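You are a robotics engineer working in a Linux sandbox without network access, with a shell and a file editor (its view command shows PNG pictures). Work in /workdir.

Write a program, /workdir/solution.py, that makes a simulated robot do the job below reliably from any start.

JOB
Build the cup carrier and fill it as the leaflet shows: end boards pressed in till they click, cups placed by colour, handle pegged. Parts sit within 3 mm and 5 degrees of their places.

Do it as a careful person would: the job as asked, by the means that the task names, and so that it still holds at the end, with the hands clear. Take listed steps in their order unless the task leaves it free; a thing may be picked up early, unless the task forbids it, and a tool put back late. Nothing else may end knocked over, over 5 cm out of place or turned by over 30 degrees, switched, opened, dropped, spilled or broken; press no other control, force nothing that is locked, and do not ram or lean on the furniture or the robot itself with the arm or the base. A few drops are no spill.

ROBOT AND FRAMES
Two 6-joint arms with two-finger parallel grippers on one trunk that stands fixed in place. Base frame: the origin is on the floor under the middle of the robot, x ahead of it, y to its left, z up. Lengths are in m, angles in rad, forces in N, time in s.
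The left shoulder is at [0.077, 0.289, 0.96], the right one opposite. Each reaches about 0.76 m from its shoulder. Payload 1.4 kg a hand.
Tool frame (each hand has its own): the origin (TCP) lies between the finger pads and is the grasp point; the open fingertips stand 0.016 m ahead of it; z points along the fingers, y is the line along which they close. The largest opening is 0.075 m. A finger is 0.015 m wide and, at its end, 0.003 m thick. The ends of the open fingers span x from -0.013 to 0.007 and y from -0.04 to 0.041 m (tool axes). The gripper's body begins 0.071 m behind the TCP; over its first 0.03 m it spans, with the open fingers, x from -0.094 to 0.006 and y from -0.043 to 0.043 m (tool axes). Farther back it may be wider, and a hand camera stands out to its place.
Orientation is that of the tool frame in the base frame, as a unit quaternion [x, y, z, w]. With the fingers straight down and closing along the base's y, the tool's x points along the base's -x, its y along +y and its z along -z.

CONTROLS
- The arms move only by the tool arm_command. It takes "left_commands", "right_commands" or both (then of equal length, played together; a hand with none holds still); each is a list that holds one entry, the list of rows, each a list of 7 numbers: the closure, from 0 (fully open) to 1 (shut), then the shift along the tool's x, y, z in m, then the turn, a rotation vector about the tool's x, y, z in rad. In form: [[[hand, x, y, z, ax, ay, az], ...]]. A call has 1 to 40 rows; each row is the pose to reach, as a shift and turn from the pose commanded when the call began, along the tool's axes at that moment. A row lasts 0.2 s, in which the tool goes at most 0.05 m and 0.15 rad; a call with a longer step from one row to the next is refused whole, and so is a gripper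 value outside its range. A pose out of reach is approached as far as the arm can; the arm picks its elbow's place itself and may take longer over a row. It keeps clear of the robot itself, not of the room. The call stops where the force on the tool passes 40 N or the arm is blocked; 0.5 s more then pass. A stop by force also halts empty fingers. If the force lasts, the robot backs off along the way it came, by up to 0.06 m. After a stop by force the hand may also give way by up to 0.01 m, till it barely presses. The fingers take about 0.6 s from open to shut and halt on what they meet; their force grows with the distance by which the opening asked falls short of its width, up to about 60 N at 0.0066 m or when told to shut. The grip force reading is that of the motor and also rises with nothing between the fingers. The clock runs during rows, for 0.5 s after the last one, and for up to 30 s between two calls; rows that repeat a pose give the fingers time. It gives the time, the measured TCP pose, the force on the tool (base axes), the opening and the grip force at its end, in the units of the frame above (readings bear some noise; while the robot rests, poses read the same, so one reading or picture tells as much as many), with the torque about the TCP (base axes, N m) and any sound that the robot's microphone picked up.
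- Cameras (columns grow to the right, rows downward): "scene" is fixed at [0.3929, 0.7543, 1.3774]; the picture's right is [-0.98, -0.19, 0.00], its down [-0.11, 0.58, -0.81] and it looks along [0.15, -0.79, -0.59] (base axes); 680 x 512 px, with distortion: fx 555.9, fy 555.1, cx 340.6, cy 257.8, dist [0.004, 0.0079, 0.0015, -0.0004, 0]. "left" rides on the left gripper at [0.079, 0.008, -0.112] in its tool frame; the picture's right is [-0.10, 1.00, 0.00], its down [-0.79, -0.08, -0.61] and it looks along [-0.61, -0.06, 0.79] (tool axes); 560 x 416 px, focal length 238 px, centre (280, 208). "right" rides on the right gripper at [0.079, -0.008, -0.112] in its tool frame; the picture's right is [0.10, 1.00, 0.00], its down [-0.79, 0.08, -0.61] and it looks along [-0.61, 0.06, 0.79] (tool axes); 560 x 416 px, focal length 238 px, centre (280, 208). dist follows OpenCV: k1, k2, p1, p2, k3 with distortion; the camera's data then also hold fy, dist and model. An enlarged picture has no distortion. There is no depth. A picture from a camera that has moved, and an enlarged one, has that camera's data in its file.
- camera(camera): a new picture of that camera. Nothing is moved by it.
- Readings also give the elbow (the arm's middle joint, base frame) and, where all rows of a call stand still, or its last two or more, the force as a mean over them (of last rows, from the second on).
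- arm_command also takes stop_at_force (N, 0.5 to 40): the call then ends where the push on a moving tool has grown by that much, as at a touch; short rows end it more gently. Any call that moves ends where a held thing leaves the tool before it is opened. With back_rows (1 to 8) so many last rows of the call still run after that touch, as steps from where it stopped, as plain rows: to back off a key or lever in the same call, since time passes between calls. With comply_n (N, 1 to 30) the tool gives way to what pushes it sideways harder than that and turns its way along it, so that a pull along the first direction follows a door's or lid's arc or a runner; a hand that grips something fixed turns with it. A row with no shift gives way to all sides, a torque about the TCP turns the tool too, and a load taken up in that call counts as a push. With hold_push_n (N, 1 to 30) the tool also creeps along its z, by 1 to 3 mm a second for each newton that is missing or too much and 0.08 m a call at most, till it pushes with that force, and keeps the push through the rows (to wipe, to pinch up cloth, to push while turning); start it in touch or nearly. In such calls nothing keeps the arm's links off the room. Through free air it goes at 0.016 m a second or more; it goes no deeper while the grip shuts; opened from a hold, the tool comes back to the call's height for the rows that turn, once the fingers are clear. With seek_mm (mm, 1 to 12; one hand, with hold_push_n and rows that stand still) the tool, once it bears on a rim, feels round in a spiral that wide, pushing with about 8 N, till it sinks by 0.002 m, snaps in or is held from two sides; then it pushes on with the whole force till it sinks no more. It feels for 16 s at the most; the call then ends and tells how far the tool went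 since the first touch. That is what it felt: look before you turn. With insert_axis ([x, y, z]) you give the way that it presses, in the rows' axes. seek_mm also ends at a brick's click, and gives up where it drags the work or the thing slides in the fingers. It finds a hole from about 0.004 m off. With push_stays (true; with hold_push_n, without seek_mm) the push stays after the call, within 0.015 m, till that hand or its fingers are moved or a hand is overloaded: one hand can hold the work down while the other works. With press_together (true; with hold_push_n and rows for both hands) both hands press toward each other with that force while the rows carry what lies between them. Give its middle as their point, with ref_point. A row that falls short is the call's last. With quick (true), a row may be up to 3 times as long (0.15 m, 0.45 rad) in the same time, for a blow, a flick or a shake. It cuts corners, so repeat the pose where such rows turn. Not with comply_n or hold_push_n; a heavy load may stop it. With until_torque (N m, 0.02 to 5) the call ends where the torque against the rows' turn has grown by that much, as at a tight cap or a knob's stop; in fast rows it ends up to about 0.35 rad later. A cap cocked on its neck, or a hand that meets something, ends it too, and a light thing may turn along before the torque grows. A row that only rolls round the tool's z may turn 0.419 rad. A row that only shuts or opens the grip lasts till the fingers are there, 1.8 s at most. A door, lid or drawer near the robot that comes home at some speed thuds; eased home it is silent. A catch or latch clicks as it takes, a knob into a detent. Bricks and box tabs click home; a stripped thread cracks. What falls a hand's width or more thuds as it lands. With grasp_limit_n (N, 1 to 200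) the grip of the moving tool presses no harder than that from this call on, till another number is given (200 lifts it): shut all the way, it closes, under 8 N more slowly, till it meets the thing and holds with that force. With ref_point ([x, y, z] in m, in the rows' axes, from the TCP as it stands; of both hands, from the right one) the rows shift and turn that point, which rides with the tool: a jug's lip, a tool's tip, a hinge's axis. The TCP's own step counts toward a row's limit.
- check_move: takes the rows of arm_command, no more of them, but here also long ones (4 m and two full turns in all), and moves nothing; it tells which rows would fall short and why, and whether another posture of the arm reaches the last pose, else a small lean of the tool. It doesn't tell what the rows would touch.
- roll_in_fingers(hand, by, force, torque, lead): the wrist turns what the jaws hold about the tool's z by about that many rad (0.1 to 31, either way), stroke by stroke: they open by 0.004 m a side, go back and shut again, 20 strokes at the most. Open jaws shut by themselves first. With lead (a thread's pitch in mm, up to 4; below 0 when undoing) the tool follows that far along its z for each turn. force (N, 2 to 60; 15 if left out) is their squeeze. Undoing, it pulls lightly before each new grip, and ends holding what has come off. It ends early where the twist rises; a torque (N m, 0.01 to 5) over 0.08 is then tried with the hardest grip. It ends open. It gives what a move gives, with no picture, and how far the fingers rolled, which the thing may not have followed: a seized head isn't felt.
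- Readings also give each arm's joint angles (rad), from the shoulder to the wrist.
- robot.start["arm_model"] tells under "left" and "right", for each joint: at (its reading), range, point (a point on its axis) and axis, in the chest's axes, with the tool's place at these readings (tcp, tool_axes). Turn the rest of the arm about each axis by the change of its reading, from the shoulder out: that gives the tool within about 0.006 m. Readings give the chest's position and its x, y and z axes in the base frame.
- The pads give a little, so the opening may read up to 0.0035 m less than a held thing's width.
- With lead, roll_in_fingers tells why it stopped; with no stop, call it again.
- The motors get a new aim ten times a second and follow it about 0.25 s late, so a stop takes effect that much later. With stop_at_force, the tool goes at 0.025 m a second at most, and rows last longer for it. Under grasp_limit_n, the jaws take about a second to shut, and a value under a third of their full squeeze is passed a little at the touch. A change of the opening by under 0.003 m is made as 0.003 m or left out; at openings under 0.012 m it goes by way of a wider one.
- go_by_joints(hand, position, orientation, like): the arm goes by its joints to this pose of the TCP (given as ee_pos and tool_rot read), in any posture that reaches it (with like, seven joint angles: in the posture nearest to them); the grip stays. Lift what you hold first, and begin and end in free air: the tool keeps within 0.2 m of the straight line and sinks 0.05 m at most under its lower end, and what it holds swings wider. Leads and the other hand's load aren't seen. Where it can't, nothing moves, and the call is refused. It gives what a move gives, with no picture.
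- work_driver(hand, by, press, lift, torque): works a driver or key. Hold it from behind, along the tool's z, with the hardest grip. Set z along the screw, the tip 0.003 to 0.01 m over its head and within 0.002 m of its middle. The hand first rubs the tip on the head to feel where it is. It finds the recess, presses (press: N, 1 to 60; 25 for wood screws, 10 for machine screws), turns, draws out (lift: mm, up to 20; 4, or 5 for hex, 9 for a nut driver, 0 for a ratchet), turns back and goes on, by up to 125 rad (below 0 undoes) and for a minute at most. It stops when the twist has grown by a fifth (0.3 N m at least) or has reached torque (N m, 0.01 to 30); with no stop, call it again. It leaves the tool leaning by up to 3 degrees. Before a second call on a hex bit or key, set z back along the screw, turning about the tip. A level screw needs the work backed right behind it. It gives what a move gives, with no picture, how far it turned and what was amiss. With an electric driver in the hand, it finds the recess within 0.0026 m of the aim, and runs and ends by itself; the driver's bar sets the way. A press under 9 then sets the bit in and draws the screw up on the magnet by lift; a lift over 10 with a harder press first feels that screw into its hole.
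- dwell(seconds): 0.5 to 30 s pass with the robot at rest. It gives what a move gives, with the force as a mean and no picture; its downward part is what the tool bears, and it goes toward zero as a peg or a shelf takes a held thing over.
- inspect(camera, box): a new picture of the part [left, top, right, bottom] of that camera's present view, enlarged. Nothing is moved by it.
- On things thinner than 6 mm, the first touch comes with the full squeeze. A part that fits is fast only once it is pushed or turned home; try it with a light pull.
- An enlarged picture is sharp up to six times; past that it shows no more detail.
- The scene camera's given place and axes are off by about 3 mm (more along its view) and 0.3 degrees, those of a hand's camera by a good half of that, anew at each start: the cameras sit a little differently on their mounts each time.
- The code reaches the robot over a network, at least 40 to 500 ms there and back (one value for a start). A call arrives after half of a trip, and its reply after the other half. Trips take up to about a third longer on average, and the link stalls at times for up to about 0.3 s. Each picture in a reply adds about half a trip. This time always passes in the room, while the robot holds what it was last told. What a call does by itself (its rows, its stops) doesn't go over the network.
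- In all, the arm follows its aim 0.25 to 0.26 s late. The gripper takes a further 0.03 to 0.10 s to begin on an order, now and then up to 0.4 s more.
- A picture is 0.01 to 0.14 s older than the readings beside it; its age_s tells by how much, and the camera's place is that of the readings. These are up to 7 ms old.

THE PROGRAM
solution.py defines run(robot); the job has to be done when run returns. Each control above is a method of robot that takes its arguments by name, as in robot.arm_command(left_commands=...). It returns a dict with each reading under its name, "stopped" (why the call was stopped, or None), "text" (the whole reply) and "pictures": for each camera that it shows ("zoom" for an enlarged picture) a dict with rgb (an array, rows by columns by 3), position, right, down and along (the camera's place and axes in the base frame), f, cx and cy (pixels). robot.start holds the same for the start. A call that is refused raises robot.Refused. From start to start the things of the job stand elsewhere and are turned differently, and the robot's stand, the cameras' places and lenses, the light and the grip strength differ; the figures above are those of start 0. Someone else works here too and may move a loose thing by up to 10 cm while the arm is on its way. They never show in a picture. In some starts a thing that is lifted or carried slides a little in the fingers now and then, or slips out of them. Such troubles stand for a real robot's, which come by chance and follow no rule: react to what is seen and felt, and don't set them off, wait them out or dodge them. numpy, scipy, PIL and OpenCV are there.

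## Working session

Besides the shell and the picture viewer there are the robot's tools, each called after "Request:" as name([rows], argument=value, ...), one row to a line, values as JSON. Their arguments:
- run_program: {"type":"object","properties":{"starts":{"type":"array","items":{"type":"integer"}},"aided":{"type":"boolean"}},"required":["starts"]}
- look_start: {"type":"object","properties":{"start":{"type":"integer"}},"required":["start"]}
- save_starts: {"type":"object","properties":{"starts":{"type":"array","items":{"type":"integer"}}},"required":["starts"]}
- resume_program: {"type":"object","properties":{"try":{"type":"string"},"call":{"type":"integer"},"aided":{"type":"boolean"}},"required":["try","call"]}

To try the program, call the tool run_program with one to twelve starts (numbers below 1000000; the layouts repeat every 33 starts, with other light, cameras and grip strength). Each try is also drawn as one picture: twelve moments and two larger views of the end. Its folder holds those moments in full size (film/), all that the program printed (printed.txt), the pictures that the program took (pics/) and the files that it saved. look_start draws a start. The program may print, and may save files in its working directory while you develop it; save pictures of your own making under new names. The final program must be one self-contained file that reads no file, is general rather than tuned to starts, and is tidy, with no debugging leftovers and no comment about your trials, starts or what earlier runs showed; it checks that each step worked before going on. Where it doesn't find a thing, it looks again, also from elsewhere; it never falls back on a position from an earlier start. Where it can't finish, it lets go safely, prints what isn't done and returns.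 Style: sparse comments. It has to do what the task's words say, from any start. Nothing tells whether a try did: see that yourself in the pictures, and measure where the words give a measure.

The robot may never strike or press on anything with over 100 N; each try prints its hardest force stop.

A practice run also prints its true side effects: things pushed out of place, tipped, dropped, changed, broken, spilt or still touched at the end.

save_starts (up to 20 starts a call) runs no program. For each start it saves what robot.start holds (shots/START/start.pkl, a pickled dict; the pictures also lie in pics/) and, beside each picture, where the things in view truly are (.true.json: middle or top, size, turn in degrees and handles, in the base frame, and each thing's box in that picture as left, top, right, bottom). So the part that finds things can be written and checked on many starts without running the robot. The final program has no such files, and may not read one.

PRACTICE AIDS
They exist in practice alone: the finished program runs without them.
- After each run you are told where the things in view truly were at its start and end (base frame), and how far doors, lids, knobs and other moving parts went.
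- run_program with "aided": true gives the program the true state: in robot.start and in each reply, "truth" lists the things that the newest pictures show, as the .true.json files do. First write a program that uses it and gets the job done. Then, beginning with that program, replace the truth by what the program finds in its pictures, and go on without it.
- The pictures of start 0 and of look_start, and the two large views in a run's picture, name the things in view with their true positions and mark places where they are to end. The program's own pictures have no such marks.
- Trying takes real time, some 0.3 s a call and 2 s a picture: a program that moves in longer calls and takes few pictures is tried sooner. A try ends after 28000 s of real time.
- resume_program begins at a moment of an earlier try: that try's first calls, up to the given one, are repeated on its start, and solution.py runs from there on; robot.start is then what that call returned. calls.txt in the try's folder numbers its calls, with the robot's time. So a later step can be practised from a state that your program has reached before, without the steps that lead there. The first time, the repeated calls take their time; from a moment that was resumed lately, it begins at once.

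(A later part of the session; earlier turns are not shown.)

```bash
cd /workdir/dev; cat src/e_find.py src/f_hand.py
```

```text
# ---------------------------------------------------------------- finding things on the table

CELL = 2 * MM
WOODEN_RIM = 0.012
LOOSE, STRAY = spread(3, 0, 0, 2), spread(3, 3, 2, 2)


class Area:
    """A level rectangle, from its low and its high corner in axes that are turned by `yaw`."""

    def __init__(self, ends, yaw=0.0):
        self.ends, self.yaw, self.axes = np.array(ends), yaw, turn(z=yaw)[:2, :2]

    def depth(self, X):
        """How far inside each point is."""
        X = X[..., :2] @ self.axes
        return np.minimum(X - self.ends[0], self.ends[1] - X).min(-1)

    def near(self, spot, far):
        return Area(np.clip(spot[:2] @ self.axes + [[-far], [far]], *self.ends), self.yaw)

    def lattice(self, margin=0.0):
        X = np.array(list(itertools.product(*self.ends.T))) @ self.axes.T
        lines = (np.arange(lo - margin, hi + margin, CELL) for lo, hi in zip(X.min(0), X.max(0)))
        return np.stack(np.meshgrid(*lines, indexing='ij'), -1)


ANYWHERE, MIDDLE = Area([[0.1, -0.76], [1.0, 0.76]]), Area([[0.08, -0.35], [0.81, 0.35]])


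def overhead(views, hues, spots, z, known):
    """A map of the level z: 1 where the views show one of the hues, -1 where they show another, 0 where unseen."""
    total, weight = np.zeros((2,) + spots.shape[:2], np.float32)
    for view in views:
        T = inv(view.eye.world())
        P = (spots @ T[:3, :2].T + (T[:3, 2] * z + T[:3, 3])).astype(np.float32)
        uv = view.pixels(P).astype(np.float32)
        free = 1 - view.cover(known).astype(np.float32)
        score = (2 * np.max([hue_score(view.tone(0.7), hue) for hue in hues], 0) - 1) * free
        w = (P[..., 2] > 0.05) * (0.4 / norm(P, axis=-1)) ** 3
        total += w * cv2.remap(score.astype(np.float32), uv, None, cv2.INTER_LINEAR)
        weight += w * cv2.remap(free, uv, None, cv2.INTER_LINEAR)
    return total / (weight + 0.02)


def find_table(views):
    """The rectangle that fits the cloth most tightly at its near edge and at its sides."""
    spots = ANYWHERE.lattice()
    cloth = ndimage.binary_opening(overhead(views, ['cloth'], spots, TABLE, []) > 0.3, np.ones((7, 7)))
    labels, count = ndimage.label(cloth)
    if not count:
        raise Failed('the table is not in sight')
    sizes = np.bincount(labels.ravel())[1:]
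    X = spots[np.isin(labels, 1 + np.flatnonzero(sizes > 0.3 * sizes.max()))]
    areas = [Area(np.percentile(X @ turn(z=yaw)[:2, :2], [0.2, 99.8], axis=0), yaw)
             for yaw in np.arange(-8, 8.1, 0.25) * DEG]
    return min(areas, key=lambda a: np.ptp(a.ends[:, 1]) + X.mean(0) @ a.axes[:, 0] - a.ends[0, 0])


def footprint(root, nodes):
    quads = np.vstack([apply(inv(root.world()) @ n.world(), n.shape.quads) for n in nodes])[..., 1::-1] / CELL
    half = int(norm(quads, axis=-1).max()) + 7
    inner = np.zeros((2 * half + 1,) * 2, np.uint8)
    for quad in np.round((quads + half) * 16).astype(np.int32):
        cv2.fillConvexPoly(inner, quad, 1, shift=4)
    inner = ndimage.binary_fill_holes(inner)
    away = ndimage.distance_transform_edt(~inner)
    ring = (away > 1) & (away < 5.5)
    return (inner / inner.sum() - 0.7 * ring / ring.sum()).astype(np.float32), half


def likely_places(views, root, nodes, known, area, level, period):
    """Poses on the table at which the nodes' footprint stands out, best first."""
    template, half = footprint(root, nodes)
    spots = area.lattice(half * CELL)
    hues = {n.shape.hue for n in nodes}
    seen = overhead(views, hues, spots, TABLE + level,
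                    [n for n in known if n.shape.hue in hues or corners(n)[:, 2].max() > TABLE + level])
    best, yaws = np.full((2,) + seen.shape, -1, np.float32)
    for yaw in np.arange(0, period + 1e-6, min(2.5 / half, 0.26)):
        M = cv2.getRotationMatrix2D((half, half), yaw / DEG, 1)
        score = cv2.filter2D(seen, -1, cv2.warpAffine(template, M, template.shape))
        yaws[score > best] = yaw
        best = np.maximum(best, score)
    best[area.depth(spots) < (WOODEN_RIM if 'wood' in hues else -WOODEN_RIM)] = -1
    while best.max() > 0.35:
        k = np.unravel_index(best.argmax(), best.shape)
        yield flat(*spots[k], yaws[k])
        best[norm(spots - spots[k], axis=-1) < 0.014] = -1


def evidence(views, nodes, hiders, fit):
    """From 0 to 1: how well edges and hues bear the nodes out; blur takes some of the hue from a small thing."""
    areas, hues = np.transpose([v.shows(n, hiders) for v in views for n in nodes])
    share, count = fit.support(nodes)
    gain = 1.2 + 7 / math.sqrt(areas.max() + 50)
    if nodes[0].shape is PEG and count:
        share *= ramp(np.concatenate([o.spill() for o in fit.lines if o.node in nodes]).mean(), 0.55, 0.15)
    return share * min(1, gain * hues.sum() / (areas.sum() + 1e-6)) * count / (count + 2)


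def weigh(views, root, nodes, known, play):
    """Fits nodes that ride on `root` to the views that show them best, and tells the evidence for them."""
    hiders = known + nodes
    chosen = sorted(views, key=lambda v: -v.shows(nodes[len(nodes) // 2], hiders)[0])[:4]
    eyes = {v.eye: v.eye.T for v in chosen if len(chosen) > 1}
    fit = Fit(chosen, nodes, hiders, {root: play, **dict.fromkeys(eyes, spread(1.5, 1.5, 0.4, 0.4))})
    worth = evidence(chosen, nodes, hiders, fit)
    settle(eyes)
    taken = any(n.shape is k.shape and norm(n.middle() - k.middle()) < 0.9 * min(n.shape.hi - n.shape.lo)
                for n in nodes for k in known)
    return 0.0 if taken else worth


def search(views, root, nodes, known, area, level, period, play=spread(8, 0, 0, 5), count=5, seen=False):
    """Puts `root` where the views show its nodes best, and tells the evidence for that.

    What has been `seen` before may still be where it was, and has not been turned right round."""
    best, was = (0.0, root.T), root.T
    for k, place in enumerate(itertools.chain([was] * seen, likely_places(views, root, nodes, known, area, level, period))):
        if k >= (count if best[0] > 0.6 else 4 * count):
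            break
        for yaw in (0, math.pi)[:1 + (period > math.pi)]:
            root.T = place @ turn(z=yaw)
            if not seen or root.T[:, 0] @ was[:, 0] > 0:
                best = max(best, (weigh(views, root, nodes, known, play), root.T), key=first)
    root.T = best[1]
    return best[0]


class Relief:
    """The height of the things at each spot of the table."""

    def __init__(self, things):
        X, self.tops = np.vstack([n.dots() for n in things]), np.full((300, 400), TABLE)
        np.maximum.at(self.tops, self.cells(X), X[:, 2])

    def cells(self, X):
        cells = ((X[..., :2] - ANYWHERE.ends[0]) / 0.004).astype(int).clip(0, np.subtract(self.tops.shape, 1))
        return cells[..., 0], cells[..., 1]

    def under(self, X):
        """How much air there is under each point."""
        return X[..., 2] - self.tops[self.cells(X)]


class Traces:
    """The patches of a hue and the edges in a view that the known things don't account for."""

    def __init__(self, view, hue, known, table):
        self.view, self.from_world = view, inv(view.eye.world())
        P = apply(self.from_world, np.vstack([n.dots() for n in known]))
        P = P[view.inside(view.pixels(P)) & (P[:, 2] > 0.02)]
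        depth, fresh = np.ones((2, *view.rgb.shape[:2]), np.float32)
        np.minimum.at(depth, tuple(np.round(view.pixels(P)).astype(int).T[::-1]), P[:, 2])
        depth = cv2.erode(depth, np.ones((5, 5))) * (1 - view.cover([]))
        for line in (Outline(view, n, known, 2) for n in known):
            fresh[tuple(np.round(line.locate()).astype(int).T[::-1])] = 0
        down, right = np.gradient(view.tone(0.7), axis=(0, 1))
        edges = ((right + 1j * down) ** 2).mean(2)
        strength, own = abs(edges) ** 0.5, hue_score(view.tone(0.7), hue)
        plain = table.depth(view.on_level(np.indices(view.size).T, TABLE)) > 0.006
        plain = plain * (1 - view.cover([n for n in known if n.shape is LEAFLET]))
        edges *= (ramp(strength - ndimage.gaussian_filter(strength, 2.5), 0.002, 0.025) / (abs(edges) + 1e-9)
                  * cv2.erode(fresh, np.ones((4, 4))) * own.clip(0.3) * plain)
        area = own * (1 + plain * (1 - view.cover([n for n in known if n.shape.hue == hue]))) - 1
        self.depth, self.maps = depth, np.dstack([area, edges.real, edges.imag])

    def blur(self, sigma):
        maps = cv2.GaussianBlur(self.maps.astype(np.float32), (0, 0), sigma) * np.float32([1, sigma + 1, sigma + 1])
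        self.blurred = np.dstack([maps, self.depth])

    def score(self, poses, marks):
        """How much of the traces a part would account for at each pose; marks are (point, two normals, way)."""
        T = (self.from_world @ poses).astype(np.float32)
        P, n1, n2, way = (np.einsum('pij,kj->pki', T[:, :3, :3], m, optimize=True) for m in marks)
        P += T[:, None, :3, 3]
        uv, z = self.view.pixels(P), np.maximum(P[..., 2], 0.1)
        area, cos, sin, depth = np.moveaxis(sample(self.blurred, uv), -1, 0)
        front = np.maximum(-np.minimum((n1 * P).sum(-1), (n2 * P).sum(-1)), 0)
        u, v = np.moveaxis(way[..., :2] - way[..., 2:] * P[..., :2] / z[..., None], -1, 0)
        along = (cos * (v * v - u * u) - 2 * sin * u * v) / (np.hypot(u, v) + 1e-9)
        worth = np.where(marks[3].any(1), (front > 0) * along, area * front / z) / z
        return (worth * (self.view.inside(uv) & (z < depth + 0.01))).sum(1)


def marks_on(shape, random, count=120):
    """Sample points on the faces and on the sharp edges of a shape, weighted by what they stand for."""
    k = random.choice(len(shape.dots), count)
    faces = shape.dots[k], *[shape.facing[k] * len(shape.dots) * (3.5 * MM) ** 2 / count] * 2, 0 * shape.dots[k]
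    length = norm(shape.b - shape.a, axis=1) * shape.sharp
    k = random.choice(len(length), count, p=length / length.sum())
    way = (shape.b - shape.a)[k]
    edges = (shape.a[k] + way * random.random((count, 1)), shape.n1[k], shape.n2[k],
             unit(way) * length.sum() * EDGE_WORTH / count)
    return np.concatenate([faces, edges], 1).astype(np.float32)


EDGE_WORTH = 5 * MM


def jolted(poses, centre, shifts, turns):
    moves = np.tile(np.eye(4), (len(poses), 1, 1))
    moves[:, :3, :3] = Rotation.from_rotvec(turns).as_matrix()
    moves[:, :3, 3] = centre + shifts - moves[:, :3, :3] @ centre
    return poses @ moves


def fallen_poses(views, part, known, table, count=8000):
    """Poses in which a part may have come to rest, best first: many guesses, each of which climbs by itself."""
    shape, random = part.shape, np.random.default_rng(len(views))
    traces, marks = [Traces(view, shape.hue, known, table) for view in views], marks_on(shape, random)
    relief = Relief([n for n in known if n.shape is not LEAFLET])

    def judge(poses):
        X = np.einsum('pij,kj->pki', poses[:, :3, :3], marks[0], optimize=True) + poses[:, None, :3, 3]
        poses[:, 2, 3] -= np.minimum(X[..., 2].min(1) - TABLE, np.maximum(relief.under(X).min(1), 0))
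        return sum(t.score(poses, marks) for t in traces)

    poses = np.tile(part.world(), (count, 1, 1))
    level = Rotation.from_euler('yxz', np.c_[random.integers(4, size=(count, 2)) * math.pi / 2, random.uniform(0, 7, count)])
    poses[::2, :3, :3] = level.as_matrix()[::2]
    poses[:, :3, 3] = part.middle() - poses[:, :3, :3] @ shape.centre
    wildness = random.random((count, 1)) ** 2
    poses[:, :3, 3] += random.normal(size=(count, 3)) * (0.1 * wildness + 0.01 * EZ)
    poses = jolted(poses, shape.centre, 0, random.normal(size=(count, 3)) * wildness * random.random((count, 1)))
    for sigma, keep, rounds in ((4, 800, 16), (2.5, 250, 40), (1.3, 80, 80)):
        for t in traces:
            t.blur(sigma)
        worth = judge(poses)
        poses, worth = poses[np.argsort(-worth)[:keep]], -np.sort(-worth)[:keep]
        for _ in range(rounds):
            d = random.normal(size=(keep, 6)) * (random.random((keep, 6)) < 0.4) * sigma * 7 ** random.random((keep, 1)) * MM
            turns = d[:, 3:] / (shape.radius ** 2 - ((shape.hi - shape.lo) / 2) ** 2) ** 0.5
            turns[:, 0] += math.pi / 2 * random.integers(4, size=keep) * (random.random(keep) < 0.1)
            trial = jolted(poses, shape.centre, d[:, :3], turns)
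            gain = judge(trial) - worth
            poses[gain > 0], worth = trial[gain > 0], worth + np.maximum(gain, 0)
    spy('fallen', (-np.sort(-worth)[:50:5] * 1e3).round(1))  #DBG
    while worth.max() > 0:
        best = poses[worth.argmax()]
        yield best
        worth[norm(apply(inv(best), poses[:, :3, :3] @ shape.centre + poses[:, :3, 3]) - shape.centre, axis=1) < 0.005] = 0


def comb(views, part, known, table):
    """Looks for a part that may lie anyhow near where it was; tells the evidence for the pose that it gives it."""
    best, foot, centre = (0.0, part.world()), part.parent, part.shape.centre
    candidates = list(itertools.islice(fallen_poses([v for v in views if v.zoom == 1], part, known, table), 4))
    part.T, foot.play = np.eye(4), STRAY
    for T, roll in itertools.product(candidates, range(0, 360, 90 if part.shape is BAR else 180)):
        foot.T = T @ pose(centre) @ turn(x=roll * DEG) @ pose(-centre)
        best = max(best, (weigh(views, foot, [part], known, 2 * STRAY), foot.T), key=first)
    foot.T = best[1]
    up = foot.T[2, :3]
    if abs(up).max() > 0.996 and part.shape.hue == 'wood' and corners(part)[:, 2].min() < TABLE + 4 * MM:
        part.T = pose(r=foot.T[:3, :3]) @ pose(r=np.cross(np.round(up), up))
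        part.T[2, 3] = -corners(part, part.T)[:, 2].min()
        foot.T, foot.play = flat(*foot.T[:2, 3], 0), LOOSE
    return best[0]
# ---------------------------------------------------------------- one arm with its hand and camera

OPEN = 0.075
LASH = np.array([2.1, 2.0, 0.8, 0.0, 0.9, 0.8]) * 1e-3
STIFFNESS = np.array([80.0, 80, 80, 20, 20, 20])
FRICTION = np.array([4.9, 3, 7, 5.3, 7.2, 6.6]) * 1e-3
FRICTION_PER_REACH = np.array([0, 25, 0, 0, 0, 0]) * 1e-3
CLOSE_ENOUGH = np.array([1.0, 1.2, 1.5, 2, 3, 3]) * 1e-3
SHAKE, SHAKE_PERIODS = np.array([2.2, 1.6, 2.2, 3, 3, 3]), np.array([4.3, 3.4, 5.2, 3.8, 4.7, 3.1])
ERRORS = np.r_[[0.003] * 3, 0.007, 0.007, 0.003, 0.01, 0.015, 0.015, [0.04] * 3, [0.0014] * 3, [0.002] * 3]


def hull_at(width):
    return np.vstack([FINGERS[0].dots - EY * width / 2, FINGERS[1].dots + EY * width / 2, PALM.dots, BOOM.dots])


class Hand:
    """Keeps the tool's true pose, from the readings and what the pictures showed to be amiss with them."""

    def __init__(self, robot, name, side):
        self.robot, self.name, self.side = robot, name, side
        self.tool = Node(name, play=spread(2.5, 2.5, 0.4, 0.4))
        self.eye = Node('camera', parent=self.tool)
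        self.fingers = [Node('finger', shape, parent=self.tool) for shape in FINGERS]
        self.gripper = self.fingers + [Node('palm', shape, parent=self.tool) for shape in (PALM, BOOM)]
        self.limbs = [Node('limb', shape) for shape in LIMBS]
        self.body = self.gripper + self.limbs
        self.frame, self.offsets, self.slack = np.eye(4), np.zeros(6), np.eye(4)
        self.way, self.push = np.zeros(6), np.zeros(3)
        self.sag = np.zeros(6)
        self.closure, self.load, self.grasp, self.cloth = 0.0, None, None, None
        self.heard, self.adrift = '', False
        self.read(robot.start)
        self.goal, self.aim = self.q, self.tool.T
        picture = robot.start['pictures'][name]
        self.mount = self.eye.T = inv(self.tool.T) @ camera_pose(picture)
        self.lens = View(picture, self.eye, self.gripper[:3], np.zeros(3))
        self.lens.rgb = None  #DBG

    def set_errors(self, errors):
        errors, shoulder = errors * ERRORS, shift(0.06, 0.3 * self.side, 0.96)
        self.frame, self.offsets = shoulder @ untwist(errors[:6]) @ inv(shoulder), errors[6:12]
        self.eye.T = self.mount @ untwist(errors[12:])

    def pose_at(self, q):
        return self.frame @ forward(self.side, q + self.offsets) @ self.slack

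    def joints_for(self, T):
        return backward(self.side, inv(self.frame) @ T @ inv(self.slack), self.offsets)

    def limbs_at(self, q):
        return [self.frame @ F for F in links(self.side, q + self.offsets)[1:4]]

    def read(self, reply):
        """The joint readings are coarse, so the tool's pose is used to sharpen them."""
        q = np.delete(reply[self.name + '_joint angles'], 2)
        T = pose(reply[self.name + '_ee_pos'], Rotation.from_quat(reply[self.name + '_tool_rot']).as_matrix())
        F, weight = forward(self.side, q), np.array([6, 6, 6, 1, 1, 1])
        miss = np.r_[T[:3, 3] - F[:3, 3], twist(T @ inv(F))[3:]]
        J = joint_rates(self.side, q) * weight[:, None]
        self.q = q + np.linalg.solve(J.T @ J + np.eye(6), J.T @ (miss * weight)) - LASH * self.way
        self.width = float(reply[self.name + '_grip_width'])
        self.force = np.array(reply[self.name + '_ft_force'])
        self.refresh()

    def refresh(self):
        self.tool.T = self.pose_at(self.q)
        for finger, side in zip(self.fingers, (-1, 1)):
            finger.T = shift(y=side * self.width / 2)
        for limb, T in zip(self.limbs, self.limbs_at(self.q)):
            limb.T = T

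    def trust(self):
        """Takes the tool's pose, as a fit has left it, for the true one."""
        self.slack = self.slack @ inv(self.pose_at(self.q)) @ self.tool.T

    def ghost(self, q):
        """The arm and hand as they would stand at these joint angles."""
        return ([Node(n.name, n.shape, self.pose_at(q) @ n.T) for n in self.gripper]
                + [Node('limb', shape, T) for shape, T in zip(LIMBS, self.limbs_at(q))])

    def jump(self, T):
        """Goes by the robot's own path to a pose as it is read; for free air only."""
        q = backward(self.side, T)[0]
        self.way = np.where(abs(q - self.goal) > 0.03, np.sign(q - self.goal), self.way)
        self.read(self.robot.go_by_joints(hand=self.name, position=T[:3, 3].tolist(), like=np.insert(q, 2, 0).tolist(),
                                          orientation=Rotation.from_matrix(T[:3, :3]).as_quat().tolist()))
        self.goal, self.aim, self.adrift = q, T, False

    def send(self, poses, **options):
        rows, last = [], self.aim
        for T in poses:
            step = twist(inv(last) @ T)
            n = int(max(norm(step[:3]) / 0.048, norm(step[3:]) / 0.14)) + 1
            rows += [between(last, T, (k + 1) / n) for k in range(n)]
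            last = T
        for k in range(0, len(rows), 40):
            self.play([self.aim] + rows[k:k + 40], options)

    def play(self, poses, options):
        rows = [[self.closure, *twist(inv(poses[0]) @ T).tolist()] for T in poses[1:]]
        reply = self.robot.arm_command(**{self.name + '_commands': [rows]}, **options)
        self.aim, stopped = poses[-1], reply['stopped']
        self.read(reply)
        self.heard += ' '.join(line for line in reply['text'].splitlines() if line.startswith('heard'))
        spy_reply(self, reply)  #DBG
        if stopped:
            self.aim = forward(self.side, self.q)
        elif short := re.search(r'out of reach.*?\(row (\d+): ([^;]*);(?: short by ([\d.]+) m)?', reply['text']):
            reached, asked = poses[int(short[1]) - 1:][:2]
            self.aim = between(asked, reached, min(1, float(short[3] or 1) / (norm((asked - reached)[:3, 3]) + 1e-6)))
            stopped = short[2]
        if stopped:
            self.goal, self.push, self.adrift = self.q, np.zeros(3), True
        if self.load and ('left the tool' in reply['text'] or self.width < 0.5 * self.grasp.width):
            raise Upset(f'the {self.load.name} slipped out of the {self.name} hand', self.load)
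        if stopped:
            raise Stopped(f'the {self.name} arm was stopped: {stopped}')

    def friction(self, q):
        return FRICTION + FRICTION_PER_REACH * norm(joint_rates(self.side, q)[:3, 0])

    def command(self, q, push):
        q = q + self.sag + joint_rates(self.side, q)[:3].T @ push / STIFFNESS
        return forward(self.side, np.clip(q, Q_LOW + 0.004, Q_HIGH - 0.004))

    def shake(self, push, vigour=1.0, rows=12):
        """Jiggles all joints just past their friction while pushing lightly, so that a part slips into its seat."""
        t = np.arange(1, rows + 1)[:, None]
        waves = np.sin(2 * math.pi * t / SHAKE_PERIODS + 1e4 * self.q) * np.minimum(np.minimum(t, rows - t) / 2, 1)
        self.push, self.way = np.array(push, float), np.zeros(6)
        self.send([self.command(self.goal + w * vigour * SHAKE * self.friction(self.goal), self.push) for w in waves])

    def drive(self, path, pace=1.0, push=(0, 0, 0), free=True):
        """Eases the joints along a path, leading them by what friction holds back and by what `push` (N) needs."""
        path = np.vstack([self.q if free else self.goal, path])
        path = np.vstack([path[0]] + [np.linspace(a, b, int(abs(b - a).max() / 0.05) + 2)[1:]
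                                      for a, b in zip(path, path[1:])])
        poses = [forward(self.side, q) for q in path]
        steps = np.array([twist(inv(a) @ b) for a, b in zip(poses, poses[1:])])
        effort = np.r_[0, np.cumsum(np.maximum(norm(steps[:, :3], axis=1) / 0.035, norm(steps[:, 3:], axis=1) / 0.1)
                                    + 1e-9)] / pace
        u = np.linspace(0, 1, int(max(1.5 * effort[-1], norm(push - self.push) / 2.5)) + 3)[1:]
        u = u * u * (3 - 2 * u)
        rows = np.array([np.interp(u * effort[-1], effort, column) for column in path.T]).T
        aims, run = [], np.zeros(6)
        for q, change, s in zip(rows, np.diff(np.vstack([path[0], rows]), axis=0), u):
            self.way = np.clip(self.way + change / 2e-3, -1, 1)
            run = np.where(run * change >= 0, run, 0) + change
            drag = self.friction(q) * np.sign(run) * (abs(run) > CLOSE_ENOUGH)
            aims.append(self.command(q + drag, self.push + s * (push - self.push)))
        self.goal, self.push = path[-1], np.array(push, float)
        before = self.q  #DBG
        self.send(aims)
        spy_move(self, before, drag, pace, free)  #DBG
        if free:
            self.sag = self.sag + [0.25, 0.45, 0.45, 0.45, 0.25, 0.25] * np.clip(self.goal - self.q, -0.012, 0.012) * (drag != 0)
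            self.sag = np.clip(self.sag, -0.03, 0.03)

    def straight(self, T, start):
        start = self.pose_at(start)
        count = int(norm(T[:3, 3] - start[:3, 3]) / 0.01) + 1
        q = self.joints_for(np.array([between(start, T, (k + 1) / count) for k in range(count)]))[0]
        return np.clip(q, Q_LOW, Q_HIGH)

    def slide(self, T, pace=0.3, push=(0, 0, 0), free=True):
        self.drive(self.straight(T, self.q if free else self.goal), pace, push, free)

    def relax(self):
        self.goal = self.q
        self.drive(self.q, free=False)

    def press(self, push):
        self.drive(self.goal, push=push, free=False)

    def open(self, width):
        self.closure = float(np.clip(1 - width / OPEN, 0, 1))
        self.send([self.aim] * 2)

    def shut(self, force):
        self.closure = 1.0
        self.send([self.aim] * 5, grasp_limit_n=force)

    def view(self, focus=None, hiders=()):
        """A picture, enlarged about the points `focus` as far as the camera has them in view."""
        size = self.lens.size
        uv = np.array([[0, 0], size]) if focus is None else np.clip(self.lens.project(focus), 0, size)
        part = max((np.ptp(uv, axis=0) + 24) / size)
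        if part > 0.9:
            picture = self.robot.camera(camera=self.name)['pictures'][self.name]
        else:
            half = max(part, 0.25) * size / 2
            middle = np.clip((uv.min(0) + uv.max(0)) / 2, half, size - half)
            box = np.round(np.r_[middle - half, middle + half]).astype(int).tolist()
            picture = self.robot.inspect(camera=self.name, box=box)['pictures']['zoom']
        view = View(picture, self.eye, [*self.lens.body, *hiders], self.cloth)
        view.zoom, self.cloth = view.f / self.lens.f, view.cloth
        return view
```

```bash
cd /workdir/dev; cat src/g_survey.py src/h_stock.py src/i_space.py
```

```text
# ---------------------------------------------------------------- the first look round

SURVEY = [(0.35, 0.10, 1.01, -10, 6, 0), (0.44, 0.12, 1.04, -15, 28, 0), (0.46, 0.30, 1.04, 0, 28, 0),
          (0.36, 0.34, 1.01, 5, 0, 0), (0.42, 0.24, 0.98, -90, 12, 0), (0.40, 0.12, 1.0, 60, 0, -20),
          (0.33, 0.36, 1.0, -50, 35, 0)]
PARKED = (0.28, 0.48, 1.0, 0, 0, 0)


def stance(hand, numbers):
    return hanging(*np.multiply(numbers, [1, hand.side, 1, hand.side, 1, hand.side]))


def calibrate(hands, base, sightings):
    """Fits the arms' errors and the base's place to sightings (hand, joints, camera pose from the base, doubt)."""
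    start = base.T
    weights = [np.linalg.cholesky(inv(0.3 * doubt + np.diag(spread(0.4, 0.4, 0.07, 0.07) ** 2))).T
               for *_, doubt in sightings]

    def misses(x):
        for hand, errors in zip(hands, x[3:].reshape(2, -1)):
            hand.set_errors(errors)
        base.T = start @ flat(*x[:3] * 0.03, 0)
        return np.r_[np.concatenate([keep * W @ twist(inv(base.T @ seen) @ hand.pose_at(q) @ hand.eye.T)
                                     for (hand, q, seen, _), W, keep in zip(sightings, weights, kept)]), x]

    kept, x = np.ones(len(sightings)), np.zeros(3 + 2 * len(ERRORS))
    while True:
        x = least_squares(misses, x, method='lm', ftol=1e-3).x
        errors = norm(misses(x)[:-len(x)].reshape(-1, 6), axis=1)
        spy('calibration', errors.round(1), round(x @ x))  #DBG
        if errors.max() < 6:
            return kept.sum(), x @ x
        kept[errors.argmax()] = 0


def sighting(hand, q, view, base):
    fit = Fit([view], [base], [base], {view.eye: spread(15, 15, 2, 2)})
    if evidence([view], [base], [base], fit) > 0.65 and fit.support([base])[1] > 40:
        return [(hand, q, inv(base.T) @ view.eye.T, fit.covariance)]
    return []


def survey(hands, base):
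    """Takes pictures all over the table, and learns from the base in them how each arm is off."""
    shots, sightings = [], []
    for hand in hands:
        hand.slack = np.eye(4)
        hand.jump(stance(hand, PARKED))
    for hand in hands:
        for numbers in SURVEY:
            hand.jump(stance(hand, numbers))
            shots.append((hand, hand.q, hand.view().freeze()))
        hand.jump(stance(hand, PARKED))
    for hand in hands:
        for _, q, view in (shot for shot in shots if shot[0] is hand):
            found = Node('base', BASE)
            if search([view], found, [found], [], MIDDLE, 0.014, math.pi, spread(15, 15, 4, 5), 3) > 0.75:
                if not sightings:
                    base.T = flat(*found.T[:2, 3], yaw_of(found.T))
                found.T = found.T @ turn(z=0 if found.T[:, 0] @ base.T[:, 0] > 0 else math.pi)
                sightings += sighting(hand, q, view, found)
            if sum(s[0] is hand for s in sightings) > 1:
                break
    for final in (False, False, True):
        if len({s[0] for s in sightings}) < 2:
            return None
        kept, strain = calibrate(hands, base, sightings)
        for hand, q, view in shots:
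            view.eye.T = hand.pose_at(q) @ hand.eye.T
        if not final:
            sightings = [s for shot in shots for s in sighting(*shot, base)]
    for hand in hands:
        hand.refresh()
    fair = kept >= max(7, len(sightings) - 2) and strain < 90 and min(
        sum(s[0] is hand for s in sightings) for hand in hands) > 2
    return [view for *_, view in shots] if fair else None
# ---------------------------------------------------------------- what is on the table

SEEN = 0.45
IN_RACK = np.array([2 * MM, 0.5 * MM, 0, 1.5 * DEG, 0, 0.4 * DEG])

# The ways in which a thing may rest: its pose over its foot, the level that shows best (mm), its period in yaw.
RESTS = {BASE: [(shift(), 14, 180)], STAND: [(shift(), 29, 180)],
         BAR: [(shift(z=8 * MM), 12, 180), (shift(z=7 * MM) @ turn(x=math.pi / 2), 11, 180)],
         PEG: [(shift(z=6.8 * MM) @ turn(y=math.pi / 2), 7, 360), (shift(z=30 * MM), 48, 0)],
         CROSS: [(shift(), 30, 180)], **{shape: [(shift(), 66, 0)] for shape in CUPS.values()}}


def loose(name, shape, T=None):
    return Node(name, shape, RESTS.get(shape, [[None]])[0][0], Node('foot', T=T, play=LOOSE))


def set_free(node):
    node.parent, node.T = Node('foot', T=node.world(), play=LOOSE), np.eye(4)


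def seated(T, parent, play):
    node = Node('seat', T=T, parent=parent, play=play)
    node.seat = T
    return node


def hunt(views, node, known, area):
    """Looks for a loose thing; tells the evidence for the place that it gives it."""
    found = []
    for node.T, level, period in RESTS[node.shape]:
        worth = search(views, node.parent, [node], known, area, level * MM, period * DEG, spread(8, 0, 0, 8))
        found.append((worth - 0.06 * (node.shape is BAR) * len(found), node.T, node.parent.T))
    worth, node.T, node.parent.T = max(found, key=first)
    return worth


def find_leaflet(views, leaflet, known, area):
    best = 0, None
    spots = area.lattice()
    white = overhead(views, ['white'], spots, TABLE + 5 * MM, known)
    cloth = np.maximum(overhead(views, ['cloth'], spots, TABLE, known), 0)
    for yaw in np.arange(-40, 41, 1.5):
        strip = np.zeros((231, 231), np.float32)
        strip[116:126, 10:221] = 1 / 2110
        strip = cv2.warpAffine(strip, cv2.getRotationMatrix2D((115, 115), yaw, 1), strip.shape)
        score = cv2.filter2D(white, -1, strip) + cv2.filter2D(cloth, -1, strip[::-1, ::-1].copy())
        k = np.unravel_index(score.argmax(), score.shape)
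        best = max(best, (score[k], flat(*spots[k], yaw * DEG)), key=first)
    if best[0] > 0:
        leaflet.parent.T = best[1]
        Fit(views, [leaflet], known, {leaflet.parent: spread(10, 0, 0, 3)})
    return best[0]


class Stock:
    """The things of the job, as the survey's pictures show them."""

    def __init__(self, views, base):
        self.table, self.base = find_table(views), base
        self.rack = loose('rack', RACK)
        names = ['long slat'] * 3 + ['cross slat'] * 2 + ['end board'] * 2
        self.plates = [Node(name, shape, parent=seated(shift(0, (k - 3) * 36 * MM, 6 * MM), self.rack.parent, IN_RACK))
                       for k, (name, shape) in enumerate(zip(names, [LONG] * 3 + [CROSS] * 2 + [END] * 2))]
        self.cups = [loose(hue + ' cup', CUPS[hue]) for hue in ('green', 'blue', 'white') for _ in range(2)]
        self.bar, self.stand = loose('handle bar', BAR), loose('peg block', STAND)
        self.leaflet, self.pegs = loose('leaflet', LEAFLET), [loose('peg', PEG) for _ in range(2)]
        self.things, self.all = [base], [base]
        self.enter(search(views, self.rack.parent, self.plates, self.things, self.table, 0.04, 2 * math.pi),
                   self.rack, *self.plates)
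        self.enter(find_leaflet(views, self.leaflet, self.things, self.table), self.leaflet)
        for node in [*self.cups, self.bar, self.stand, *self.pegs]:
            self.enter(hunt(views, node, self.things, self.table), node)

    def enter(self, worth, *nodes):
        spy(nodes[0].name, round(worth, 2), nodes[0].middle())  #DBG
        self.all += nodes
        self.things += nodes if worth > SEEN else ()
# ---------------------------------------------------------------- where a hand can go

FAR_OFF = 0.03
TIGHT = 3.5 * MM


class Space:
    """How far a hand, with what it carries, stays from the things, the table and the rest of the robot."""

    def __init__(self, hand, things, other=None):
        self.hand, self.shyness = hand, 0.035
        self.things = tree_of(*(n.dots() for n in things))
        self.other = other and tree_of(*(n.dots() for n in other.body))
        self.trunk = tree_of(TRUNK.dots)

    def arm(self, q):
        return np.vstack([apply(T, s.dots) for s, T in zip(LIMBS, self.hand.limbs_at(q))])

    def apart(self, q, hull):
        """How much farther from the other arm this one is than it has to be."""
        return min(nearest(self.other, apply(self.hand.pose_at(q), hull[::3]), self.shyness),
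                   nearest(self.other, self.arm(q), max(self.shyness, 0.025)))

    def gap(self, q, hull, floor=TABLE):
        X, arm = apply(self.hand.pose_at(q), hull), self.arm(q)
        return min(X[:, 2].min() - floor, nearest(self.things, X), nearest(self.things, arm),
                   nearest(self.trunk, np.vstack([X[::3], arm[-len(LIMBS[2].dots):]]), 0.014),
                   self.apart(q, hull) if self.other else FAR_OFF)

    def passes(self, path, hull, least):
        legs = [np.linspace(a, b, int(abs(b - a) @ [30, 30, 25, 18, 15, 8]) + 2) for a, b in zip(path, path[1:])]
        return all(self.gap(q, hull) >= least for q in sorted(np.vstack([path[0], *legs]), key=lambda q: q[1] * 977 % 1))


def tree_of(*clouds):
    return cKDTree(np.vstack(clouds), balanced_tree=False, compact_nodes=False)


def nearest(tree, X, margin=0.0):
    bound = FAR_OFF + margin
    for points in (X[::13], X):
        bound = min(bound, tree.query(points, distance_upper_bound=bound)[0].min())
    return bound - margin


def raised(hand, q, height):
    """Joint angles that take the tool straight up, or as nearly so as the wrist allows."""
    T = shift(z=height) @ hand.pose_at(q)
    outward = np.cross(unit((T[:3, 3] - hand.limbs_at(q)[0][:3, 3]) * [1, 1, 0]), EZ)
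    tilts = [pose(T[:3, 3], pose(r=outward * a)[:3, :3] @ T[:3, :3]) for a in np.arange(0, 0.9, 0.03)]
    joints, margin = hand.joints_for(np.array(tilts))
    return joints[np.argmax(margin > 0.03)] if margin.max() > 0.03 else q


def exits(hand, q):
    """Two columns of joint-space stations that lead off a pose: upward, and back along the fingers."""
    joints, margin = hand.joints_for(hand.pose_at(q) @ np.array([shift(z=-d) for d in (0.035, 0.07, 0.11)]))
    return [[q, *(raised(hand, q, h) for h in (0.035, 0.07, 0.11, 0.15, 0.2))],
            [q, *joints[np.minimum.accumulate(margin) > 0.03]]]


def route(space, start, goal, hull, margins=(0.025, 0.015, 0.008)):
    """A clear way as up to three legs of joint-space stations (off, across, on), or None."""
    random, gaps = np.random.default_rng(0), [space.gap(q, hull) for q in (start, goal)]
    ends = [exits(space.hand, q) for q in (start, goal)]
    for count, least in itertools.product((1, 2), margins):
        if space.passes([start, goal], hull, least if min(gaps) > least else 0.012):
            return [], [goal], []
        ups, downs = ([column[:k + 1] for column in columns[:count] for k, q in enumerate(column)
                       if space.gap(q, hull) >= least
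                       and space.passes(column[:k + 1], hull, min(0.6 * gap, gap - 2 * MM, least))]
                      for columns, gap in zip(ends, gaps))
        pairs = sorted(itertools.product(ups, downs), key=lambda p: len(p[0]) + len(p[1]))
        for k, (up, down) in enumerate(pairs + pairs[::-1][:3] * 12):
            via = (up[-1] + down[-1]) / 2 + (k >= len(pairs)) * random.normal([0, -0.3, 0, 0.1, 0, 0], 0.25)
            across = [np.clip(via, Q_LOW + [0.03, 0.03, 0.57, 0.03, 0.03, 0.03], Q_HIGH - 0.03), down[-1]]
            if space.passes([up[-1], *across], hull, least):
                return up[1:], across, down[-2::-1]
    return None
```

```bash
cd /workdir/dev; cat src/j_grasps.py
```

```text
# ---------------------------------------------------------------- how each part is taken and put in

class Grasp:
    """The tool's pose on a part, its width there, and the openings for taking it and for leaving it in its seat."""

    def __init__(self, T, width, cost, fitting=True, *, spare):
        self.T, self.width, self.cost, self.fitting = T, width * MM, cost, fitting
        self.wide, self.narrow = (width + np.array(spare)) * MM


class Kind:
    """How a part is handled; lengths are in mm.

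    `pinches` (x, z, closing axis, width) are where it may be taken from any side, `turns` is its symmetry,
    `mouths` are the distances from home at which it meets an opening, `push` is the force that seats it,
    `play` how loosely it then sits and `leeway` how far off any of its corners may end."""

    def __init__(self, grasps, pinches, spare, squeeze, turns, mouths, push, play, leeway, way=-EZ):
        self.grasps = [Grasp(*grasp, spare=spare) for grasp in grasps]
        self.spare, self.squeeze = spare, squeeze
        self.turns = np.array([turn(z=2 * math.pi * k / turns) for k in range(turns)])
        self.mouths, self.push, self.way = np.array(mouths) * MM, push, way
        self.play, self.leeway = np.r_[np.array(play[:3]) * MM, np.array(play[3:]) * DEG], leeway * MM
        self.close_grasps = [Grasp(*grasp, spare=[spare[1]] * 2) for grasp in grasps]
        self.odd_grasps = [grasp for pinch in pinches for grasp in all_round(*pinch)]


def all_round(x, z, axis, width):
    site = shift(x * MM, 0, z * MM) @ {'x': turn(z=math.pi / 2), 'y': np.eye(4), 'z': turn(x=math.pi / 2)}[axis]
    return [Grasp(site @ turn(y=angle * DEG) @ turn(z=roll) @ shift(z=(depth - 16) * MM), width,
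                  6 / (1 + depth / 2) + abs(x) / 50, False, spare=(13, 13))
            for angle in range(0, 360, 18) for roll in (0, math.pi) for depth in (0, 2.2, 5, 9)]


def by_the_tips(x, low, lean, heading=0):
    """A grasp whose lower fingertip corner is at the height `low`, with the tips' middle at x along its heading."""
    T = hanging(0, 0, 0, 0, lean)
    tips = apply(T, [[6.5 * MM, 0, 16 * MM], [-5 * MM, 0, 16 * MM]])
    return turn(z=heading * DEG) @ shift(x * MM - tips[:, 0].mean(), 0, low * MM - tips[:, 2].min()) @ T


HOVER = 0.045
CUP = Kind([(by_the_tips(-3 + lean / 5, low, lean), 48.6, abs(lean - 12) / 20 + (low - 49) / 7)
            for low, leans in ((49, (0, 12, 25)), (56, (-12, 0, 12, 23, 34, 44))) for lean in leans]
           + [(by_the_tips(-3 + lean / 5, 50, lean), 48.6, lean / 20, False) for lean in (53, 62)],
           [(0, 22, 'y', 46), (0, 52, 'y', 48)], (18, 6), 25, 24, [42], 0, (2.5, 2.5, 0.5, 0.3, 0.3, 0), 1.7)
KINDS = {
    LONG: Kind([(by_the_tips(x, low, lean), 6, abs(x) / 30 + abs(lean - 5) / 25 + (low - 21) / 5)
                for x, low in ((0, 21), (-62, 26), (0, 28), (58, 26)) for lean in (-15, 0, 10, 20, 32, 42)],
               [(x, z, 'y', 6) for x in (0, 62) for z in (14, 36)] + [(95, 14, 'y', 6)]
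               + [(x, 25, 'z', 50) for x in (0, 48, 77)],
               (18, 14), 200, 2, [8], 5, (0.8, 0.5, 0.7, 3, 0.4, 0.3), 2.8),
    CROSS: Kind([(by_the_tips(x - 6 + lean / 3 + (28 - low) / 2, low, lean), 8, 1 + abs(lean - 5) / 25 + (low - 21) / 4)
                 for x in (-31, 31) for low, leans in ((21, (-5, 5, 18)), (27, (-15, -5, 5, 18, 30, 42)))
                 for lean in leans]
                + [(by_the_tips(x, 22, lean), 8, 2, False) for x, lean in ((55, -10), (58, 0), (64, 15), (-55, 45))],
                [(31, 14, 'y', 8), (31, 28, 'y', 8), (62, 31, 'y', 8), (0, 31, 'y', 8)]
                + [(x, 21, 'z', 42) for x in (16, 48, 70)],
                (10, 10), 200, 2, [42, 21], 8, (0.8, 0.6, 0.8, 1.5, 0.5, 0.5), 2.5),
    END: Kind([(by_the_tips(-4 + lean / 3, low, lean), 8, abs(lean - 5) / 20 + 0.3 * (low < 90))
               for low in (72, 96) for lean in (-15, -7, 0, 8, 16, 26)]
              + [(by_the_tips(-3 + lean / 4, 103, lean, 90), 37, 1.5 + abs(lean - 15) / 20)
                 for lean in (-10, 0, 10, 20, 30, 40)],
              [(31, 16, 'y', 8), (60, 40, 'y', 8), (25, 62, 'y', 8), (0, 100, 'y', 8), (0, 112, 'x', 37)],
              (13, 13), 200, 2, [42, 21, 8], 32, (0.5, 0.5, 0.7, 0.6, 0.3, 0.3), 3),
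    BAR: Kind([(by_the_tips(-109 + lean / 30, -5.5, lean), 14, abs(lean - 35) / 15) for lean in (35, 42)]
              + [(by_the_tips(108, -5.5, lean, 180), 14, abs(lean) / 15) for lean in (-20, -10, 0, 10)]
              + [(by_the_tips(x, -5.5, lean), 14, abs(x) / 50 + lean / 30, False)
                 for x in (-100, -50, 0) for lean in (0, 15, 30, 42)],
              [(x, 0, axis, width) for x in (0, 50, 92) for axis, width in (('y', 14), ('z', 16))],
              (22, 12), 200, 2, [219, 180, 33], 0, (4, 0.6, 0.7, 1.5, 0.3, 0.3), 2, EX),
    PEG: Kind([(hanging(0, 0, 19 * MM, 0, lean) @ shift(x=0.5 * MM, z=-11.5 * MM), 13.6, abs(lean) / 60)
               for lean in (-120, -105, -90, -72, -58, -48, -20, 0, 20, 40, 48, 58, 68, 78, 90, 105, 120)]
              + [(hanging(0, 0, 6 * MM, 0, lean) @ shift(z=-11.5 * MM), 13.6, 2, False) for lean in (90, -90, 120)]
              + [(hanging(0, 0, 0.5 * MM, -side * slant, 90) @ turn(z=side * math.pi / 2) @ shift(-2 * MM, 0, -12 * MM),
                  49, 3.5, False) for slant in (0, 30, 42) for side in (1, -1)],
              [(0, 12, 'y', 13.6)], (13, 8), 40, 24, [24], 0, (0.5, 0.5, 3, 1, 1, 0), 2),
    **{shape: CUP for shape in CUPS.values()}}

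# The leaflet: where the parts go on the base, and the pegs on the bar.
PLACES = {
    LONG: [shift(0, y * MM, 6 * MM) for y in (-PITCH, 0, PITCH)],
    CROSS: [flat(x * MM, 0, math.pi / 2, 14 * MM) for x in (-31, 31)],
    END: [flat(x * MM, 0, math.pi / 2, 6 * MM) for x in (-93, 93)],
    **{CUPS[hue]: [shift(x * MM, 31 * MM, 14 * MM), shift(-x * MM, -31 * MM, 14 * MM)]
       for hue, x in (('blue', -PITCH), ('green', PITCH), ('white', 0))},
    BAR: [shift(z=(6 + HOLE_Z) * MM)],
    PEG: [shift(x * MM, 0, 8 * MM) for x in (-PEG_X, PEG_X)]}


class Option:
    """One way to be at a part: its pose as the grasp takes it, and the joint angles along the stroke that leads there."""

    def __init__(self, part, joints, cost):
        self.part, self.joints, self.cost, self.gap = part, joints, cost, None


def alike(shape, poses):
    """All the poses that a part can't be told apart in; a lying peg is also taken a little from the side."""
    turns = KINDS[shape].turns
    if shape is PEG and poses[0][2, 2] < 0.7:
        level = [T @ turn(z=math.atan2(T[2, 1], T[2, 0])) for T in poses]
        return np.array([T @ turn(z=(half + roll) * DEG) for T in level for half in (0, 180) for roll in (0, -12, 12)])
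    return np.array([T @ R for T in poses for R in turns])


def way_up(tool):
    """The steepest way up along which the fingers come off what is between them."""
    return unit(EZ - tool[..., 2:3, 1] * tool[..., :3, 1] - 0.01 * tool[..., :3, 2] * abs(tool[..., 2:3, 1]))


def strokes(shape, poses, grasp, fitting):
    """The tool's poses on its way to each of the part's poses, from home backward."""
    kind = KINDS[shape]
    length = kind.mouths[0] + 0.02 if fitting else HOVER
    backs = length * (-poses[:, :3, :3] @ kind.way if fitting else way_up(poses @ grasp.T))
    tools = np.repeat((poses @ grasp.T)[:, None], int(length / 0.04) + 2, 1)
    tools[..., :3, 3] += np.linspace(0, 1, tools.shape[1])[:, None] * backs[:, None]
    return tools


def awkwardness(hand, tools):
    joints, margin = hand.joints_for(tools)
    margin, wrist = margin.min(-1), abs(joints[..., 4:] - [math.pi / 2, 0]).max(-2)
    return joints, np.where(margin > 0.06, 10 * np.maximum(0.3 - margin, 0) + wrist @ [0.8, 0.3], np.inf)


def tightness(gap):
    return np.inf if gap < TIGHT else 0.025 / gap - 0.025 / FAR_OFF


def lowness(height):
    return np.inf if height < -MM else 0.6 * max(0, 2 - height / MM)


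def reach(spaces, shape, poses, fitting=False, only=None, grasps=None):
    """For each (hand, grasp) that can get at a part in one of these poses, the best way of doing so."""
    poses, grasps, found = alike(shape, poses), grasps or KINDS[shape].grasps, {}
    for space, grasp in [(s, g) for s in spaces for g in dict.fromkeys(grasps + [s.hand.grasp] * bool(s.hand.load))]:
        if fitting > grasp.fitting or (only is not None and (space.hand, grasp) not in only):
            continue
        hull, shut = hull_at(grasp.narrow if fitting else grasp.wide), hull_at(grasp.width)
        choices = [Option(*o) for o in zip(poses, *awkwardness(space.hand, strokes(shape, poses, grasp, fitting)))]
        while (best := min(choices, key=lambda o: o.cost)).cost < np.inf and best.gap is None:
            best.cost += lowness(apply(best.part @ grasp.T, hull)[:, 2].min() - TABLE)
            best.gap = FAR_OFF
            for q, X in [(q, hull) for q in best.joints] + [(best.joints[0], shut)] * (grasp.fitting > fitting):
                if best.cost < np.inf and best.gap > TIGHT:
                    best.gap = min(best.gap, space.gap(q, X, TABLE - 0.02))
            best.cost += tightness(best.gap)
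        if best.cost < np.inf:
            found[space.hand, grasp] = best
    return found


def pair(picks, puts):
    """The best (cost, hand, grasp, pick, put) with one grasp for both."""
    plans = [(pick.cost + grasp.cost + puts[hand, grasp].cost, hand, grasp, pick, puts[hand, grasp])
             for (hand, grasp), pick in picks.items() if (hand, grasp) in puts]
    return min(plans, key=first, default=(np.inf, None, None, None, None))


def outlook(places, shape, T, partners, around=None):
    """For each of many places on the table, the least cost of getting at a part that is at T in its frame.

    `partners` gives the (hand, grasp) in question and what each costs elsewhere; `around` holds what is in the way."""
    fitting, best, fixed = around is not None, np.full(len(places), np.inf), {}
    for (hand, grasp), extra in partners.items():
        tools = strokes(shape, alike(shape, [T]), grasp, fitting)
        if grasp not in fixed:
            hulls = [apply(tool, hull_at(grasp.narrow if fitting else grasp.wide)) for tool in tools[:, 0]]
            fixed[grasp] = np.array([tightness(nearest(around, X)) if fitting else lowness(X[:, 2].min())
                                     for X in hulls])
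        clear = fixed[grasp] < np.inf
        if clear.any():
            costs = awkwardness(hand, places[:, None, None] @ tools[clear][:, [0, -1]])[1] + fixed[grasp][clear]
            best = np.minimum(best, costs.min(1) + grasp.cost + extra)
    return best


class Floor:
    """How much room the things and the table's edges leave at each spot of the table."""

    def __init__(self, things, table):
        self.table = table
        self.tree = tree_of(np.unique(np.round(np.vstack([n.dots() for n in things])[:, :2] / CELL), axis=0) * CELL)

    def room(self, places, outline):
        X = np.einsum('pij,kj->pki', places[:, :2, :3], outline) + places[:, None, :2, 3]
        edges = self.table.depth(X).min(1) + 0.008
        return np.minimum(self.tree.query(X, distance_upper_bound=0.08)[0].min(1), edges).clip(max=0.08)

    def places(self, ends, gap, yaws, outline, least):
        spots = itertools.product(*(np.arange(lo, hi, gap) for lo, hi in np.transpose(ends)), yaws)
        places = np.array([flat(*spot) for spot in spots])
        return places[self.room(places, outline) > least]


def sparse(X, gap):
    return X[np.unique(np.round(X[:, :2] / gap), axis=0, return_index=True)[1]]
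```

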